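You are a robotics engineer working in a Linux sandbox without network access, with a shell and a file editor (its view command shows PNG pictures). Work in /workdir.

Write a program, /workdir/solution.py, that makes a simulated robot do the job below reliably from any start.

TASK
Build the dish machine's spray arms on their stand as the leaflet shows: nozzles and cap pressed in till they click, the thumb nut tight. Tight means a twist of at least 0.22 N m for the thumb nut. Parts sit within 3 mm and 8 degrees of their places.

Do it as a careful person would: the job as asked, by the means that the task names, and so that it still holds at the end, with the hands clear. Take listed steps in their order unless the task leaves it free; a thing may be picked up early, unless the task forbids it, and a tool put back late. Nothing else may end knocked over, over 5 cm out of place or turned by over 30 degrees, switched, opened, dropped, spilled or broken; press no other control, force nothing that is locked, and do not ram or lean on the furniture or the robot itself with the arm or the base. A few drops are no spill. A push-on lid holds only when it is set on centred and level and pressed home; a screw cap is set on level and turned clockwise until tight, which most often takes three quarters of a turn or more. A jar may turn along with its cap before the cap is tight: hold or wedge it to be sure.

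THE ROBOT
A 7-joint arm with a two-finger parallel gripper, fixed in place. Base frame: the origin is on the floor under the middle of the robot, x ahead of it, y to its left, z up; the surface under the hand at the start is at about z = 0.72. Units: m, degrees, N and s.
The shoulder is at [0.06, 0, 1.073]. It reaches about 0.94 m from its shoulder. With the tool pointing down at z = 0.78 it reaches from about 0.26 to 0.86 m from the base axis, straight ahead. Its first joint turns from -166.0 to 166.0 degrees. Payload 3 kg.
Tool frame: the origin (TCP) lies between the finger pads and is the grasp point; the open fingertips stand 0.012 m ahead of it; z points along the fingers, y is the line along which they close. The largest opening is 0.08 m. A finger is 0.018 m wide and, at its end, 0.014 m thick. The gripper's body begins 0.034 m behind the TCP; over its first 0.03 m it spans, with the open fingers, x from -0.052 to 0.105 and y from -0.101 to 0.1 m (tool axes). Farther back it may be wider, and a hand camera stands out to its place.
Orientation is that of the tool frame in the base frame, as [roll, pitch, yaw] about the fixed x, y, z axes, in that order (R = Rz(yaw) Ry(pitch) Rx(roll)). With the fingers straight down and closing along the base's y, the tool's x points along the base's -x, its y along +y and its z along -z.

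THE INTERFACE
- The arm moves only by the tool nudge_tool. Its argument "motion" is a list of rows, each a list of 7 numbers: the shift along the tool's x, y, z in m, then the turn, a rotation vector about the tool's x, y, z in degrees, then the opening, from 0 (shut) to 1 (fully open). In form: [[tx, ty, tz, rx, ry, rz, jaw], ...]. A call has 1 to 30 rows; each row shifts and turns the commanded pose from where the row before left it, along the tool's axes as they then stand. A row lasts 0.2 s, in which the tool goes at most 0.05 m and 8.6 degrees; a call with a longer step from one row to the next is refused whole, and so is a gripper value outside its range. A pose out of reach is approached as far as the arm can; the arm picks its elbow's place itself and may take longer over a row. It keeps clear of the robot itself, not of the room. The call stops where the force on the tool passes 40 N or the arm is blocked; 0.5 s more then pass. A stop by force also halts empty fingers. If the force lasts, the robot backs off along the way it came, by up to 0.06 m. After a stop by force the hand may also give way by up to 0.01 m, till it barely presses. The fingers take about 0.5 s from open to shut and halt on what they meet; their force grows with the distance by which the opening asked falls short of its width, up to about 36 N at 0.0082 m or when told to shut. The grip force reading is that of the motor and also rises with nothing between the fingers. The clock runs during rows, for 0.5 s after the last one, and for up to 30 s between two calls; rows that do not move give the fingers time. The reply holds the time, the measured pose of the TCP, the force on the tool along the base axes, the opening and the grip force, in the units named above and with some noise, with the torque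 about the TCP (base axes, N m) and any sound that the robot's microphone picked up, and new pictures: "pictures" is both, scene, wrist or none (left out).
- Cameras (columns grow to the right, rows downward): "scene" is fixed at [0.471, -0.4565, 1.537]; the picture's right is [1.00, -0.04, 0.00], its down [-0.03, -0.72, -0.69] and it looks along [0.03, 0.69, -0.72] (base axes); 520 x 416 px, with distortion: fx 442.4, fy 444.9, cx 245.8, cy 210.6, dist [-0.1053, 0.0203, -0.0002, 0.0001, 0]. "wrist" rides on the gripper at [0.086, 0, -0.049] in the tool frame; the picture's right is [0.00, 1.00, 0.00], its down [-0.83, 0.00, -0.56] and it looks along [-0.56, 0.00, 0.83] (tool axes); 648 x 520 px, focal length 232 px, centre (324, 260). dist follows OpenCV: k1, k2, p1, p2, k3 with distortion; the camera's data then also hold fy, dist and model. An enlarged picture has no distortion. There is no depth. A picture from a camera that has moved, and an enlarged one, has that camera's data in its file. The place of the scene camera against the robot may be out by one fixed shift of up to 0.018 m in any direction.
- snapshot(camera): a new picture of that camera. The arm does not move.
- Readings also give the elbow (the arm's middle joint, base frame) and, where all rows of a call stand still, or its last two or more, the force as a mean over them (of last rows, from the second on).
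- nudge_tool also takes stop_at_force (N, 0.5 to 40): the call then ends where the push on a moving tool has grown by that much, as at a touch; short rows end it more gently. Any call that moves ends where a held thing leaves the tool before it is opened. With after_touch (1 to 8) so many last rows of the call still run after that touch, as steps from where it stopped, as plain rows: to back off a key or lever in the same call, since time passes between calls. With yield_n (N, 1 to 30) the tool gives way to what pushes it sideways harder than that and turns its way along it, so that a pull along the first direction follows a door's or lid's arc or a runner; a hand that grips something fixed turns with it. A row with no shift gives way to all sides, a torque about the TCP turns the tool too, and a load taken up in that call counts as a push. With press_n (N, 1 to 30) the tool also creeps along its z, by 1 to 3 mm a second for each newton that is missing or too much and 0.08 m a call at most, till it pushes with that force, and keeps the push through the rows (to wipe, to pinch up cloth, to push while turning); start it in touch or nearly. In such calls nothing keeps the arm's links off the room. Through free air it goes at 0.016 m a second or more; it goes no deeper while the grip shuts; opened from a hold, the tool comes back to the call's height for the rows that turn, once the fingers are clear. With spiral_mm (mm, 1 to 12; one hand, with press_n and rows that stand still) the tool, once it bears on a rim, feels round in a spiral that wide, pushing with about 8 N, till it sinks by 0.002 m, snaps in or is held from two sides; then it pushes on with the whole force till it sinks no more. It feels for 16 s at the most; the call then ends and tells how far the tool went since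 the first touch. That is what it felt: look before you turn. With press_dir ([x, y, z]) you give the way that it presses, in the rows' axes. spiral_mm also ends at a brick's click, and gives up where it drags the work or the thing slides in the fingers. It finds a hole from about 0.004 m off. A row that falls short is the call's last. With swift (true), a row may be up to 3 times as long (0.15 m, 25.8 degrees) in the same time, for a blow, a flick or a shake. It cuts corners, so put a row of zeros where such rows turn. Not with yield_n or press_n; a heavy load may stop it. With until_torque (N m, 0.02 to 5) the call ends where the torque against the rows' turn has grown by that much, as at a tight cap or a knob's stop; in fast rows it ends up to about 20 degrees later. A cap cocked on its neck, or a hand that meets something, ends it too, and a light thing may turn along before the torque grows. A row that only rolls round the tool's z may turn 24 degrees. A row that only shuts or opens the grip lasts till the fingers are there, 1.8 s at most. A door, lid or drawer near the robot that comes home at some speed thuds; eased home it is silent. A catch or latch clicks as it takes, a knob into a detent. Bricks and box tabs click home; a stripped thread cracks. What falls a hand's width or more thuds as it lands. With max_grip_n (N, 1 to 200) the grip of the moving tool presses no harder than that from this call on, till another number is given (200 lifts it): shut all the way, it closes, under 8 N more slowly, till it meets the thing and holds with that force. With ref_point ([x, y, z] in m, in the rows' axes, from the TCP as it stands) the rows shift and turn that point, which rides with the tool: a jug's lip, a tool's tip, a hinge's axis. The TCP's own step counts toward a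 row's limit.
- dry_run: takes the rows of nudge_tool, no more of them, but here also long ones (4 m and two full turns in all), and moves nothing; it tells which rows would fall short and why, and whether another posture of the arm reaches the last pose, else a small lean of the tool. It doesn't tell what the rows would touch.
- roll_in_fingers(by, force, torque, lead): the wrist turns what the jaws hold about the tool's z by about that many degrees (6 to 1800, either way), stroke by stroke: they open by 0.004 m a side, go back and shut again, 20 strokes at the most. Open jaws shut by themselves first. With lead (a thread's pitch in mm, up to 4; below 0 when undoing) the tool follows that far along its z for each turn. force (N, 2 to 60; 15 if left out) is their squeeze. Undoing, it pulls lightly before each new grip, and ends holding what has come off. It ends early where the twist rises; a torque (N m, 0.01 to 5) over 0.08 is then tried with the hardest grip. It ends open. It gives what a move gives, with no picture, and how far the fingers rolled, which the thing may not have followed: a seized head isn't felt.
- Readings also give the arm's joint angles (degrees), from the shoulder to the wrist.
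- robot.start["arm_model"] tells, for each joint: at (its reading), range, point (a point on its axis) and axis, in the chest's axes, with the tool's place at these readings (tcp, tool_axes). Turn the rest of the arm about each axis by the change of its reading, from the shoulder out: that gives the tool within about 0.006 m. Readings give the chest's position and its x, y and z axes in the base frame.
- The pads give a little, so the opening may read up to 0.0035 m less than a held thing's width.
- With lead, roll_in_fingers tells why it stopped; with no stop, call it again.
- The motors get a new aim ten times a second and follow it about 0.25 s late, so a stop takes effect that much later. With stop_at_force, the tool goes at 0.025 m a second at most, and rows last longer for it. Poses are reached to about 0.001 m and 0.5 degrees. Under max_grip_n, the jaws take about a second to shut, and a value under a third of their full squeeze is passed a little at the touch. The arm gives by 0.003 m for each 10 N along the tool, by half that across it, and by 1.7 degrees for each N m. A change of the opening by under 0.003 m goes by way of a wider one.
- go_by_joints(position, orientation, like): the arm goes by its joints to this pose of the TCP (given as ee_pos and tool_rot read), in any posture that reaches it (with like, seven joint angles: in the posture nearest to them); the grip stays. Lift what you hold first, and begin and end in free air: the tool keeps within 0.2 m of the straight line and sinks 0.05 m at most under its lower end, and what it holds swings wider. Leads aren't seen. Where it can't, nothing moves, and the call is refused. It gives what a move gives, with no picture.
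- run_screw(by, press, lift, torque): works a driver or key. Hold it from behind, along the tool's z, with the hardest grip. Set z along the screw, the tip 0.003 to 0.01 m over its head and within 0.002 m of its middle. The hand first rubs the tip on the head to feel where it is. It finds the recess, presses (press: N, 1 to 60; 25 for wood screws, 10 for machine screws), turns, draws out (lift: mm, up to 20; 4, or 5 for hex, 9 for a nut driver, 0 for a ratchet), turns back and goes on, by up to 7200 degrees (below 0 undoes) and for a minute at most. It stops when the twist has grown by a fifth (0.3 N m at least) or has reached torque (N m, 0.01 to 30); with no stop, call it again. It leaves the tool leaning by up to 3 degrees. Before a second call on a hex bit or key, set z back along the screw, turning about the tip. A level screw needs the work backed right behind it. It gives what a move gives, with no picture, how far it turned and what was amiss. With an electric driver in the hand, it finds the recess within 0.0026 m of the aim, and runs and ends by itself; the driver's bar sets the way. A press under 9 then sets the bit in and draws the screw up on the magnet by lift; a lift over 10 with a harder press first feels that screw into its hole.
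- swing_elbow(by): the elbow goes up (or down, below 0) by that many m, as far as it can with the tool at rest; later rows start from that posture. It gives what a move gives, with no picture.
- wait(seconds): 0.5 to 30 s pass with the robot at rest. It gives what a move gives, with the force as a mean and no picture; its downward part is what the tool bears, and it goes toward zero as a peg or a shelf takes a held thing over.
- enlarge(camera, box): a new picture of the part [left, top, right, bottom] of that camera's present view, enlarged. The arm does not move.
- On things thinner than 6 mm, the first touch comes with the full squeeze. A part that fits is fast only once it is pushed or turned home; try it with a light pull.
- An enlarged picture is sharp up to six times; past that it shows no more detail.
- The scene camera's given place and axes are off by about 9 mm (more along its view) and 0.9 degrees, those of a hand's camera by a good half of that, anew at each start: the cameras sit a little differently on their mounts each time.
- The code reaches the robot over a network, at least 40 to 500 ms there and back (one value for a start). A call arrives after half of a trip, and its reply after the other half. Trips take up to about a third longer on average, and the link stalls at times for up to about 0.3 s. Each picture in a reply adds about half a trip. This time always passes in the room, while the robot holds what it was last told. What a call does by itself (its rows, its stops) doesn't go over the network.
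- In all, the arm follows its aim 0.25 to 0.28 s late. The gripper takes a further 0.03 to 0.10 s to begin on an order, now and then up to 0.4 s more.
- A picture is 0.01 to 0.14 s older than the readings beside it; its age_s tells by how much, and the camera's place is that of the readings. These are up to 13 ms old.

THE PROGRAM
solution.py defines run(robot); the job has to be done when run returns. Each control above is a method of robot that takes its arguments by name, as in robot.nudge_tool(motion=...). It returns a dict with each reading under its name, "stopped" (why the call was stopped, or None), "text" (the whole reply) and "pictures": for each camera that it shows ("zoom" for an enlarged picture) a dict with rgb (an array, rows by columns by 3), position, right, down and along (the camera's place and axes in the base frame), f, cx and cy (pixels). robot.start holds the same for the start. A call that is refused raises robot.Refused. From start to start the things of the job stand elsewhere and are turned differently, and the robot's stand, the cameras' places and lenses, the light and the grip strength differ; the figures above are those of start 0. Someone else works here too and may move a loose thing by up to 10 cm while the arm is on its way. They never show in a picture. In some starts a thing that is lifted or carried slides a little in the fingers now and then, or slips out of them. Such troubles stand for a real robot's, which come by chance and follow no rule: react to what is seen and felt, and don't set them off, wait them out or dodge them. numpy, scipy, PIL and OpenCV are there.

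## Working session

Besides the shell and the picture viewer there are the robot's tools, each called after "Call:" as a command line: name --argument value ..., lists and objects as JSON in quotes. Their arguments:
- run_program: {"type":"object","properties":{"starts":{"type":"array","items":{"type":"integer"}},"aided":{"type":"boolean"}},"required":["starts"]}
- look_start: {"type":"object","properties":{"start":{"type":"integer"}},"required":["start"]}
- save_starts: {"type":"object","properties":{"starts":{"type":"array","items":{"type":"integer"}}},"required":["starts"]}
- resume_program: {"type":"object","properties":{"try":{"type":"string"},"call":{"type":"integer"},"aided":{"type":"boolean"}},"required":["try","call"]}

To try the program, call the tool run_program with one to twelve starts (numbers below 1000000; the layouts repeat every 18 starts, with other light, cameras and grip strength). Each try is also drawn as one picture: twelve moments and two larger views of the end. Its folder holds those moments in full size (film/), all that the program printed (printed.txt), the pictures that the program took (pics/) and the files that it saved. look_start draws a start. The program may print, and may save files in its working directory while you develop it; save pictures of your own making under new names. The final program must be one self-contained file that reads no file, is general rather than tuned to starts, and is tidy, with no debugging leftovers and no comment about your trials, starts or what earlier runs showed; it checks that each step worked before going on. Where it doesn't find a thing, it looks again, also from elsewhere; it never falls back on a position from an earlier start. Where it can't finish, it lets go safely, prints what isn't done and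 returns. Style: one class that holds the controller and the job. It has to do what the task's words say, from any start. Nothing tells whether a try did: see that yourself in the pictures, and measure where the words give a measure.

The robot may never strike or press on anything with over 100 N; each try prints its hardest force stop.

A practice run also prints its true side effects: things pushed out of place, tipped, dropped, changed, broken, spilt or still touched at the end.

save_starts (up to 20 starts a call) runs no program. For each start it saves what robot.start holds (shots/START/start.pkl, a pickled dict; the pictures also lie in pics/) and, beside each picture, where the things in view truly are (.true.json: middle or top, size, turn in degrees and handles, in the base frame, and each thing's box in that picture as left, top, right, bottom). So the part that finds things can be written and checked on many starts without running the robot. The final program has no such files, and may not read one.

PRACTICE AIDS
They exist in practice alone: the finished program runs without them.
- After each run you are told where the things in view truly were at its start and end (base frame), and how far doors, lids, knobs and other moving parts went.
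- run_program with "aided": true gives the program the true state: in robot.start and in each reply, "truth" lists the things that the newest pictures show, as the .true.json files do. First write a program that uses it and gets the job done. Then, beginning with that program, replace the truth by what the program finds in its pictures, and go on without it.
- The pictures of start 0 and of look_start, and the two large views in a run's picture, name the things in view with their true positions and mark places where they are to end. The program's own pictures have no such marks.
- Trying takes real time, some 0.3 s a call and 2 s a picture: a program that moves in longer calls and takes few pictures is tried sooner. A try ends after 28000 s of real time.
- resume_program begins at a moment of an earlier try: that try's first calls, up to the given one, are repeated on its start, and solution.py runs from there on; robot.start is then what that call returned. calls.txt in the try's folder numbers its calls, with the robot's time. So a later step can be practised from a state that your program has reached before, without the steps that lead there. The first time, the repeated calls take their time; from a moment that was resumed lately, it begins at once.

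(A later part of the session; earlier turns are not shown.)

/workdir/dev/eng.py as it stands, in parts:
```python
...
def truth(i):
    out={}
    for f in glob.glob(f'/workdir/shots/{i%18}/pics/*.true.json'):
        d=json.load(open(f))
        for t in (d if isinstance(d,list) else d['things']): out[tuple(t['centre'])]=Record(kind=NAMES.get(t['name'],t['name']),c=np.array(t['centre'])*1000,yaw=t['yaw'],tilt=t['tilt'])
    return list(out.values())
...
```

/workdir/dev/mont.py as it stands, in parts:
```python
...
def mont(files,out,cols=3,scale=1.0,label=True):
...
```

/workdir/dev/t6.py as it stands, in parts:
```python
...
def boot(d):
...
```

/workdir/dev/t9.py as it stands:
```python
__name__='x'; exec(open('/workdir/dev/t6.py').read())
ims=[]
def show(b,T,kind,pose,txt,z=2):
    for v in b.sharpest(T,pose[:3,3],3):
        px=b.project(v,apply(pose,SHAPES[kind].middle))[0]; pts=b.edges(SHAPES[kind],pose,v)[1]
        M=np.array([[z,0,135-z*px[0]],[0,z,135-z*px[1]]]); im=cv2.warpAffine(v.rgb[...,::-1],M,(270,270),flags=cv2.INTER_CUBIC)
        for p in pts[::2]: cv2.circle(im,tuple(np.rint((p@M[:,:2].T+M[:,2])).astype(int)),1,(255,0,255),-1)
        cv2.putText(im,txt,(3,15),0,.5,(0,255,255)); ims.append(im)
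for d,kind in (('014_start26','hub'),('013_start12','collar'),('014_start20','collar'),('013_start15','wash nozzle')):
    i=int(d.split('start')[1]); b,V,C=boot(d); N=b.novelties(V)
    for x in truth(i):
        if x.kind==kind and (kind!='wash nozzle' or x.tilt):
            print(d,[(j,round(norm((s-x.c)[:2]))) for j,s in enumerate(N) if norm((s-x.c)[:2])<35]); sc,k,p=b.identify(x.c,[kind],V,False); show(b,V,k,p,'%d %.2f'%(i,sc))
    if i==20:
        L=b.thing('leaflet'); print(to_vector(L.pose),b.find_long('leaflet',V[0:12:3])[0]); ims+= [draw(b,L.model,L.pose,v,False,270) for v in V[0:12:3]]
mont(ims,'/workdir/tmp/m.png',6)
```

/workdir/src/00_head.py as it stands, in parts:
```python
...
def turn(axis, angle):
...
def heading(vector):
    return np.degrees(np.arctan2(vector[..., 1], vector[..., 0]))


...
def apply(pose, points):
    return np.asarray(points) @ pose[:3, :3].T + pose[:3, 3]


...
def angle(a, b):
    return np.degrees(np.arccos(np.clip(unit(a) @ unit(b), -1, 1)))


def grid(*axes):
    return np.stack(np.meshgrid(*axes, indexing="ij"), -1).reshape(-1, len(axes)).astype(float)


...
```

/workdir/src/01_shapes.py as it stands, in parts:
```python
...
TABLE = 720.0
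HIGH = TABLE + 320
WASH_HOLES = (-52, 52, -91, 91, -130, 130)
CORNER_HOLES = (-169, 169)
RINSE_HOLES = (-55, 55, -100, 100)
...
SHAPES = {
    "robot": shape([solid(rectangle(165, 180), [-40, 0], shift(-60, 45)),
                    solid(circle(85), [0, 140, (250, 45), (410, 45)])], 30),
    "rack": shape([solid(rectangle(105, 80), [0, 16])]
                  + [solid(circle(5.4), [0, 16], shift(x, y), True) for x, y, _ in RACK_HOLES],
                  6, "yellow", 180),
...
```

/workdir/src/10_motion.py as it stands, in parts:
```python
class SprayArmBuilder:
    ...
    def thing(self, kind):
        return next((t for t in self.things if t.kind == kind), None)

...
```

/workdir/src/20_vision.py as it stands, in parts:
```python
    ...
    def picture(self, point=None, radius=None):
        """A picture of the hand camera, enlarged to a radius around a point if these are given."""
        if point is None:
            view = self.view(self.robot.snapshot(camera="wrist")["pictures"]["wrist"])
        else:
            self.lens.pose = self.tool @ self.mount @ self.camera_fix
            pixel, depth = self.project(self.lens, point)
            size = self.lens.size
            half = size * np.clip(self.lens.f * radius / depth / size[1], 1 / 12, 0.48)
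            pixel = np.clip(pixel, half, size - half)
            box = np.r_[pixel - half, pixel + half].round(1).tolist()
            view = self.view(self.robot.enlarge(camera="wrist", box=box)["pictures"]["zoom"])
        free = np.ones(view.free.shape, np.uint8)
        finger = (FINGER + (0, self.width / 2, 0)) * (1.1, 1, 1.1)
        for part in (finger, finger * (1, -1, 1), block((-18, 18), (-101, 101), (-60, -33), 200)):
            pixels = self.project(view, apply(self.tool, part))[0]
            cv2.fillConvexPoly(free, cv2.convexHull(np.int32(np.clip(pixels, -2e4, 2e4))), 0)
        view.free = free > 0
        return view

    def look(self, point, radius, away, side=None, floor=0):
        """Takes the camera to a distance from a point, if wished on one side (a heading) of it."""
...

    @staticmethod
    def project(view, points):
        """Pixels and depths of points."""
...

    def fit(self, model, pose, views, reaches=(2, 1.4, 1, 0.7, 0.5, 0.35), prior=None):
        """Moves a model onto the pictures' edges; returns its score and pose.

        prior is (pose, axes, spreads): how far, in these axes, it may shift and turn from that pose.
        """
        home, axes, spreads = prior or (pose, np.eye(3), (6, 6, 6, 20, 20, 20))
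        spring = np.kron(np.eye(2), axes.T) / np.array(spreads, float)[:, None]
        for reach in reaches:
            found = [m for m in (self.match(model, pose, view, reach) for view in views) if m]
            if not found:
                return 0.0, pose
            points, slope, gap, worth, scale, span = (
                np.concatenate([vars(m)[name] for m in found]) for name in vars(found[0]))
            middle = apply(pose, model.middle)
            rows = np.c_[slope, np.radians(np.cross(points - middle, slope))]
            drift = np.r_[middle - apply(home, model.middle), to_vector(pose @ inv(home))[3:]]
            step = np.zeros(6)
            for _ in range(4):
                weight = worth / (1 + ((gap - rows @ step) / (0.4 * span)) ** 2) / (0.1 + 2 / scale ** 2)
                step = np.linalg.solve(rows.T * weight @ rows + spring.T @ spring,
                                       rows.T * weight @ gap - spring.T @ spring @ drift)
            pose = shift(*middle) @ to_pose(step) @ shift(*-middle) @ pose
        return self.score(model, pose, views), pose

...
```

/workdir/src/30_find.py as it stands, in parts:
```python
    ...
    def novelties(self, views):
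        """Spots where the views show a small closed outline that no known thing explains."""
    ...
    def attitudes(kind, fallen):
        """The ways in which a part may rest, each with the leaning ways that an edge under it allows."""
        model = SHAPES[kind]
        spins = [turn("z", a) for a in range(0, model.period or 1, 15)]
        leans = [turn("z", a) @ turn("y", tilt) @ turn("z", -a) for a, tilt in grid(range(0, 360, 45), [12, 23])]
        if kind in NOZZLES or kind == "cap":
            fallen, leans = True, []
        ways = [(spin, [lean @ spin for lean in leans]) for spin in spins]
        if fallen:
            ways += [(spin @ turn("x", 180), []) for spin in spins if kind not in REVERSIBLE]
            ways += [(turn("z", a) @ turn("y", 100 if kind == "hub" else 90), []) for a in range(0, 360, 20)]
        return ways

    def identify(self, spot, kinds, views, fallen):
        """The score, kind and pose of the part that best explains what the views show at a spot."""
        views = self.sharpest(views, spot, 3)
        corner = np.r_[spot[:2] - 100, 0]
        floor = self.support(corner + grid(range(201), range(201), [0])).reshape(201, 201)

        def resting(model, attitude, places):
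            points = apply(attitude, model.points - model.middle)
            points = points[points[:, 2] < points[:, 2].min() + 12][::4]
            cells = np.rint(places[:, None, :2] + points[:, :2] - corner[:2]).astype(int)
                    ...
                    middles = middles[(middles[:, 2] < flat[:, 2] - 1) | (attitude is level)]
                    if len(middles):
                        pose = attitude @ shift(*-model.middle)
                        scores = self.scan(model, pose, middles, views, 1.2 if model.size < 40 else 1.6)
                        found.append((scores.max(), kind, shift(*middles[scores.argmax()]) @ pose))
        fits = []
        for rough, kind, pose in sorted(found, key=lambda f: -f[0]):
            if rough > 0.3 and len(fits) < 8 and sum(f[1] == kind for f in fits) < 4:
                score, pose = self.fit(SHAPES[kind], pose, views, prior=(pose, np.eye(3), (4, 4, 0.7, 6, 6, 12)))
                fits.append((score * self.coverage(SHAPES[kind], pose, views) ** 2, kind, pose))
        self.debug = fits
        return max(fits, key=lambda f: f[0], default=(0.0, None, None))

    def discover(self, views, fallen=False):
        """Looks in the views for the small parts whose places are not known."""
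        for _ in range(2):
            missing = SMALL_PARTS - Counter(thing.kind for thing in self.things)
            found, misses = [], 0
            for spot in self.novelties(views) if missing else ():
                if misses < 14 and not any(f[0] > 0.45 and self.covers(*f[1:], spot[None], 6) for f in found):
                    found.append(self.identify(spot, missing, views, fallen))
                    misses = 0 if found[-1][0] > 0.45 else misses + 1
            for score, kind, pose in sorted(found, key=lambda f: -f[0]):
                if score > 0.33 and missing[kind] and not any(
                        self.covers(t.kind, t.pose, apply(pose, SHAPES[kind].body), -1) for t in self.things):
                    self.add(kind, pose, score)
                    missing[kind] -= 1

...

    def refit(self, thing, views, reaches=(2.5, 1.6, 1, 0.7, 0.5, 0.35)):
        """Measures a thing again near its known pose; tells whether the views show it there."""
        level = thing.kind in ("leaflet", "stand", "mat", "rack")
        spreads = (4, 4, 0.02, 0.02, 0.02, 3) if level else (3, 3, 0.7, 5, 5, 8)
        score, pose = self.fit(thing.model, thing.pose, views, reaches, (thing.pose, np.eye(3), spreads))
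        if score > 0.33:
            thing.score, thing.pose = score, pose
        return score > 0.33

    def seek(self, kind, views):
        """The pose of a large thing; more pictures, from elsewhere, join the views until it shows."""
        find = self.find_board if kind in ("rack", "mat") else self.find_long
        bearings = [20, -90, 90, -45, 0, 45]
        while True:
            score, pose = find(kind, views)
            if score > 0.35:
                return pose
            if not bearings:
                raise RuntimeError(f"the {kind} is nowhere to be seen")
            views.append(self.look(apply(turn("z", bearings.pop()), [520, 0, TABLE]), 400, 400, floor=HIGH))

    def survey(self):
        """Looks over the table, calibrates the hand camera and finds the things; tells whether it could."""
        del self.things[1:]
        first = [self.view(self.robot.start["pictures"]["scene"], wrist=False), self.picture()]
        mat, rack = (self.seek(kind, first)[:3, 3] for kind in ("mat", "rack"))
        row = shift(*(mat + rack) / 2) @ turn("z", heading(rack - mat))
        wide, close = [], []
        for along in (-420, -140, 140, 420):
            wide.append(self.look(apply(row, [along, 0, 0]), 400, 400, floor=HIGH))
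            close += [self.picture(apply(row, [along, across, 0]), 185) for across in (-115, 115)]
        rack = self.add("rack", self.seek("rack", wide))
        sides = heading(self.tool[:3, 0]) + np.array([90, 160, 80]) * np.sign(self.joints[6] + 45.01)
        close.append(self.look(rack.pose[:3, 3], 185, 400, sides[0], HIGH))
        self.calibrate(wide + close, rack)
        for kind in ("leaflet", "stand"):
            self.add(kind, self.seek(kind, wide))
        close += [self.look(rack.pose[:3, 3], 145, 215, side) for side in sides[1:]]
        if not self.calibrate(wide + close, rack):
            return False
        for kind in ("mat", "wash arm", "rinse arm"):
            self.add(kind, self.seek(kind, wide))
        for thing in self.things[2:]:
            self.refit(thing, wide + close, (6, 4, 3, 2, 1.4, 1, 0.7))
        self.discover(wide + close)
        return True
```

View /workdir/tmp/m.png

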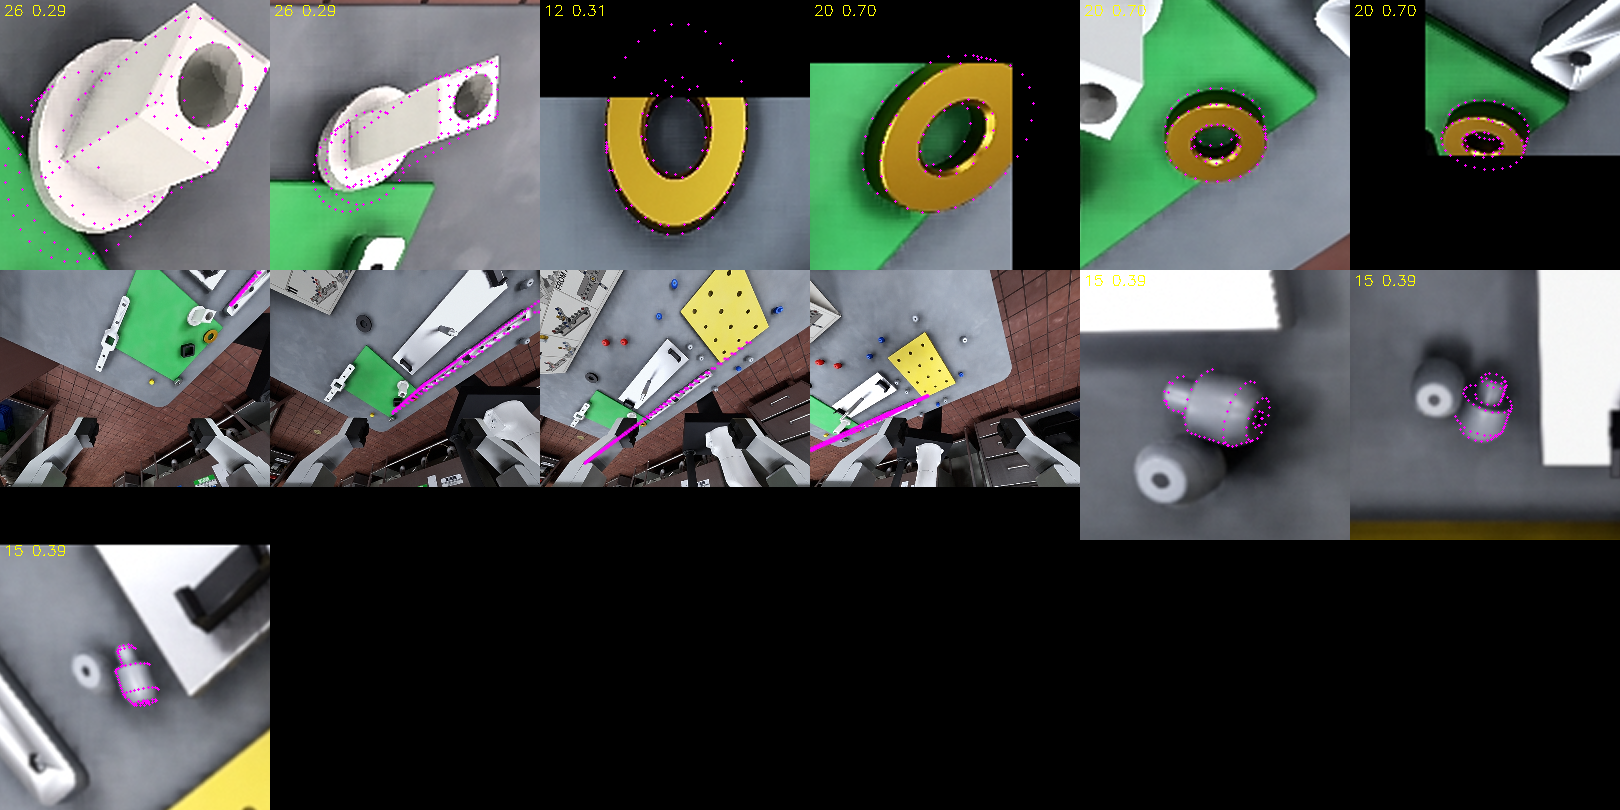

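```bash
cd /workdir && python3 - <<'E'
p='src/30_find.py'; s=open(p).read()
s=s.replace('''    @staticmethod
    def attitudes(kind, fallen):''','''    def attitudes(self, kind, fallen):''')
s=s.replace('''        leans = [turn("z", a) @ turn("y", tilt) @ turn("z", -a) for a, tilt in grid(range(0, 360, 45), [12, 23])]
''','''        downhill = heading(self.thing("mat").pose[:3, 0]) + np.arange(0, 360, 45)
        leans = [turn("z", a) @ turn("y", tilt) @ turn("z", -a) for a, tilt in grid(downhill, [11, 17, 24])]
''')
s=s.replace('''            if score > 0.35:
                return pose''','''            if score > (0.55 if kind == "leaflet" else 0.35):
                return pose''')
s=s.replace('''            wide.append(self.look(apply(row, [along, 0, 0]), 400, 400, floor=HIGH))''','''            wide.append(self.look(apply(row, [along, 0, 0]), None, 440, inward, HIGH))''')
s=s.replace('''        wide, close = [], []
''','''        wide, close, inward = [], [], heading(-row[:3, 1] * (row[:2, 1] @ row[:2, 3]))
''')
s=s.replace("[520, 0, TABLE]), 400, 400, floor=HIGH)","[520, 0, TABLE]), None, 440, floor=HIGH)")
s=s.replace("self.fit(SHAPES[kind], pose, views, prior=(pose, np.eye(3), (4, 4, 0.7, 6, 6, 12)))","self.fit(SHAPES[kind], pose, views, REACHES, (pose, np.eye(3), (4, 4, 0.7, 6, 6, 12)))")
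s=s.replace("reaches=(2.5, 1.6, 1, 0.7, 0.5, 0.35)","reaches=REACHES")
open(p,'w').write(s)
p='src/20_vision.py'; s=open(p).read()
s=s.replace("        if point is None:\n","        if radius is None:\n").replace("reaches=(2, 1.4, 1, 0.7, 0.5, 0.35)","reaches=REACHES")
open(p,'w').write(s)
p='src/01_shapes.py'; s=open(p).read()
s=s.replace('HIGH = TABLE + 320\n','HIGH = TABLE + 320\nREACHES = (2.4, 1.6, 1.1, 0.7, 0.5, 0.35)\n')
open(p,'w').write(s)
p='src/00_head.py'; s=open(p).read()
s=s.replace("< 0.88","< 0.78")
open(p,'w').write(s)
E
python3 dev/t6.py 014_start{19,21,22} 013_start{0,6,9} > tmp/a.txt & python3 dev/t6.py 014_start{23,25,26,28} 013_start{12,14,15}; wait; cat tmp/a.txt
```

```text
014_start23 22s {} med 1.2 [0.59 0.6  0.6  0.62] []
014_start25 18s {} med 1.1 [0.58 0.58 0.63 0.64] []
014_start26 22s {} med 1.5 [0.36 0.6  0.62 0.64] ['hub t11: thrust ring 0.76 e109.6 t0', 'collar t22: collar 0.62 e2.9 t21']
014_start28 15s {} med 0.7 [0.54 0.58 0.59 0.6 ] []
013_start12 19s {'collar': 1} med 1.0 [0.63 0.66 0.67 0.68] ['spacer t14: spacer 0.63 e3.2 t17', 'collar t0: thumb nut 0.66 e70.2 t0']
013_start14 16s {} med 1.2 [0.54 0.55 0.57 0.58] []
013_start15 18s {} med 1.2 [0.42 0.5  0.52 0.56] ['wash nozzle t90: wash nozzle 0.65 e20.5 t1']
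014_start19 20s {} med 0.9 [0.57 0.59 0.59 0.61] []
014_start21 16s {} med 1.1 [0.47 0.52 0.53 0.54] []
014_start22 17s {} med 0.9 [0.53 0.57 0.6  0.62] ['collar t0: collar 0.57 e2.3 t4']
013_start0 20s {} med 0.9 [0.5  0.54 0.58 0.6 ] []
013_start6 19s {} med 0.8 [0.62 0.62 0.63 0.63] []
013_start9 18s {} med 1.0 [0.53 0.56 0.62 0.62] []
```

```bash
cd /workdir && python3 - <<'E'
s=open('/workdir/dev/t9.py').read(); exec(s[:s.index("for d,kind in")])
for d,kind in (('014_start26','hub'),('013_start15','wash nozzle')):
    i=int(d.split('start')[1]); b,V,C=boot(d); N=b.novelties(V)
    for x in truth(i):
        if x.kind==kind and (kind!='wash nozzle' or x.tilt):
            for j,s in list(enumerate(N[:70]))+[(-1,x.c)]:
                if norm((s-x.c)[:2])<23:
                    sc,k,p=b.identify(s,[kind],V,False); print(j,s-x.c,[(round(f[0],2),apply(f[2],SHAPES[k].middle)-x.c,round(angle(f[2][:3,2],Z))) for f in b.debug])
            show(b,V,k,p,'%d %.2f'%(i,sc),1.3)
    b.discover(V)
    t=min([t for t in b.things if t.kind==kind],key=lambda t:t.score); show(b,V,kind,t.pose,'f %.2f'%t.score)
mont(ims,'/workdir/tmp/m.png',6)
E
```

```text
31 [-19.12  10.78 -22.  ] [(np.float64(0.25), array([-7.21,  1.18, -3.27]), 0), (np.float64(0.24), array([-7.44,  1.26, -3.06]), 1), (np.float64(0.27), array([ 4.22, -0.62,  2.85]), 24), (np.float64(0.27), array([ 8.5 , -1.17,  0.45]), 9)]
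-1 [0. 0. 0.] [(np.float64(0.26), array([-6.  ,  0.52, -3.42]), 2), (np.float64(0.42), array([ 0.33, -0.94,  1.88]), 15), (np.float64(0.33), array([ 1.27, -1.9 ,  0.4 ]), 10), (np.float64(0.28), array([ 2.47, -2.83,  0.07]), 10)]
8 [-17.72  -6.9    7.  ] [(np.float64(0.66), array([-19.39,  -5.85,   2.91]), 2), (np.float64(0.47), array([-0.4 , -0.57,  0.05]), 94), (np.float64(0.22), array([-20.62,  -5.28,   3.06]), 176), (np.float64(0.26), array([-2.  , -2.39,  0.51]), 90)]
12 [-2.78  4.84  7.  ] [(np.float64(0.45), array([-0.03, -1.11,  0.17]), 89), (np.float64(0.63), array([-19.14,  -5.95,   2.87]), 1), (np.float64(0.27), array([-18.07,  -7.88,   3.55]), 178), (np.float64(0.45), array([-0.03, -1.1 ,  0.17]), 89)]
15 [ -1.53 -13.15   7.  ] [(np.float64(0.47), array([-0.03, -1.1 ,  0.23]), 89), (np.float64(0.65), array([-19.36,  -5.85,   2.9 ]), 1), (np.float64(0.27), array([-2.77, -1.79,  0.2 ]), 94), (np.float64(0.24), array([-17.71,  -7.46,   3.6 ]), 176)]
-1 [0. 0. 0.] [(np.float64(0.47), array([-0.03, -1.1 ,  0.23]), 89), (np.float64(0.25), array([ 1.11, -4.47,  2.71]), 179), (np.float64(0.27), array([-2.78, -1.83,  0.15]), 95), (np.float64(0.24), array([-2.47, -5.73,  0.38]), 93)]
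```

View /workdir/tmp/m.png

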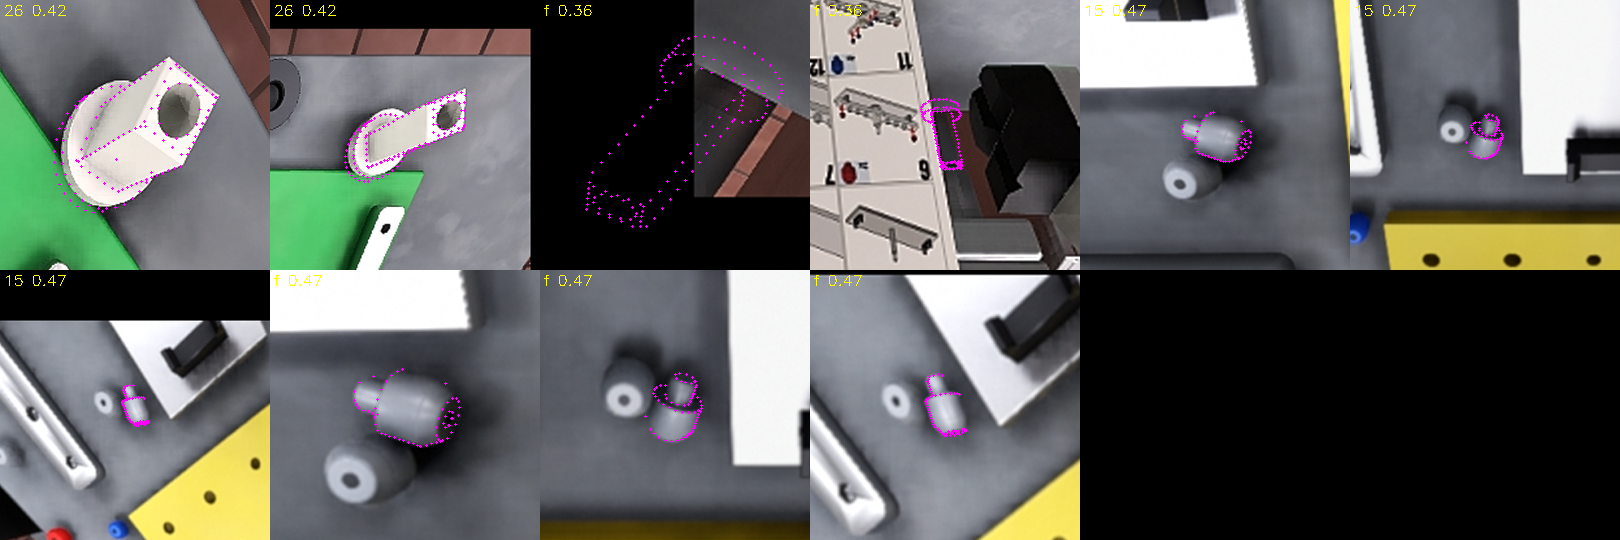

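```bash
cd /workdir && python3 - <<'E'
p='src/30_find.py'; s=open(p).read()
s=s.replace('''"""The score, kind and pose of the part that best explains what the views show at a spot."""''','''"""Scores, kinds and poses of parts that may explain what the views show at a spot."""''')
s=s.replace('''        self.debug = fits
        return max(fits, key=lambda f: f[0], default=(0.0, None, None))
''','''        return fits
''')
s=s.replace('''                score, pose = self.fit(SHAPES[kind], pose, views, REACHES, (pose, np.eye(3), (4, 4, 0.7, 6, 6, 12)))
''','''                reaches = (SHAPES[kind].size / 18,) * 2 + REACHES
                score, pose = self.fit(SHAPES[kind], pose, views, reaches, (pose, np.eye(3), (4, 4, 0.7, 6, 6, 12)))
''')
s=s.replace('''                    found.append(self.identify(spot, missing, views, fallen))
                    misses = 0 if found[-1][0] > 0.45 else misses + 1
''','''                    fits = self.identify(spot, missing, views, fallen)
                    misses = 0 if any(f[0] > 0.45 for f in fits) else misses + 1
                    found += fits
''')
s=s.replace("if score > 0.33 and missing[kind]","if score > 0.39 and missing[kind]")
open(p,'w').write(s)
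E
python3 dev/t6.py 014_start{19,21,22} 013_start{0,6,9} > tmp/a.txt & python3 dev/t6.py 014_start{23,25,26,28} 013_start{12,14,15}; wait; cat tmp/a.txt
```

```text
014_start23 22s {} med 1.2 [0.59 0.6  0.6  0.62] []
014_start25 21s {} med 1.1 [0.58 0.58 0.63 0.64] []
014_start26 30s {'hub': 1} med 1.4 [0.6  0.62 0.64 0.64] ['hub t11: thrust ring 0.76 e109.7 t0', 'collar t22: collar 0.62 e2.8 t21']
014_start28 21s {} med 0.8 [0.55 0.58 0.6  0.6 ] []
013_start12 17s {'collar': 1} med 1.0 [0.68 0.68 0.68 0.68] ['collar t0: thumb nut 0.68 e70.2 t0']
013_start14 16s {} med 1.2 [0.54 0.55 0.57 0.58] []
013_start15 19s {} med 1.2 [0.47 0.49 0.53 0.56] []
014_start19 22s {} med 0.9 [0.57 0.59 0.59 0.61] []
014_start21 18s {} med 1.2 [0.47 0.53 0.54 0.54] []
014_start22 23s {} med 0.9 [0.53 0.6  0.62 0.63] []
013_start0 24s {} med 0.9 [0.5  0.54 0.59 0.6 ] []
013_start6 21s {} med 0.8 [0.62 0.62 0.63 0.63] []
013_start9 20s {} med 1.0 [0.53 0.56 0.62 0.62] []
```

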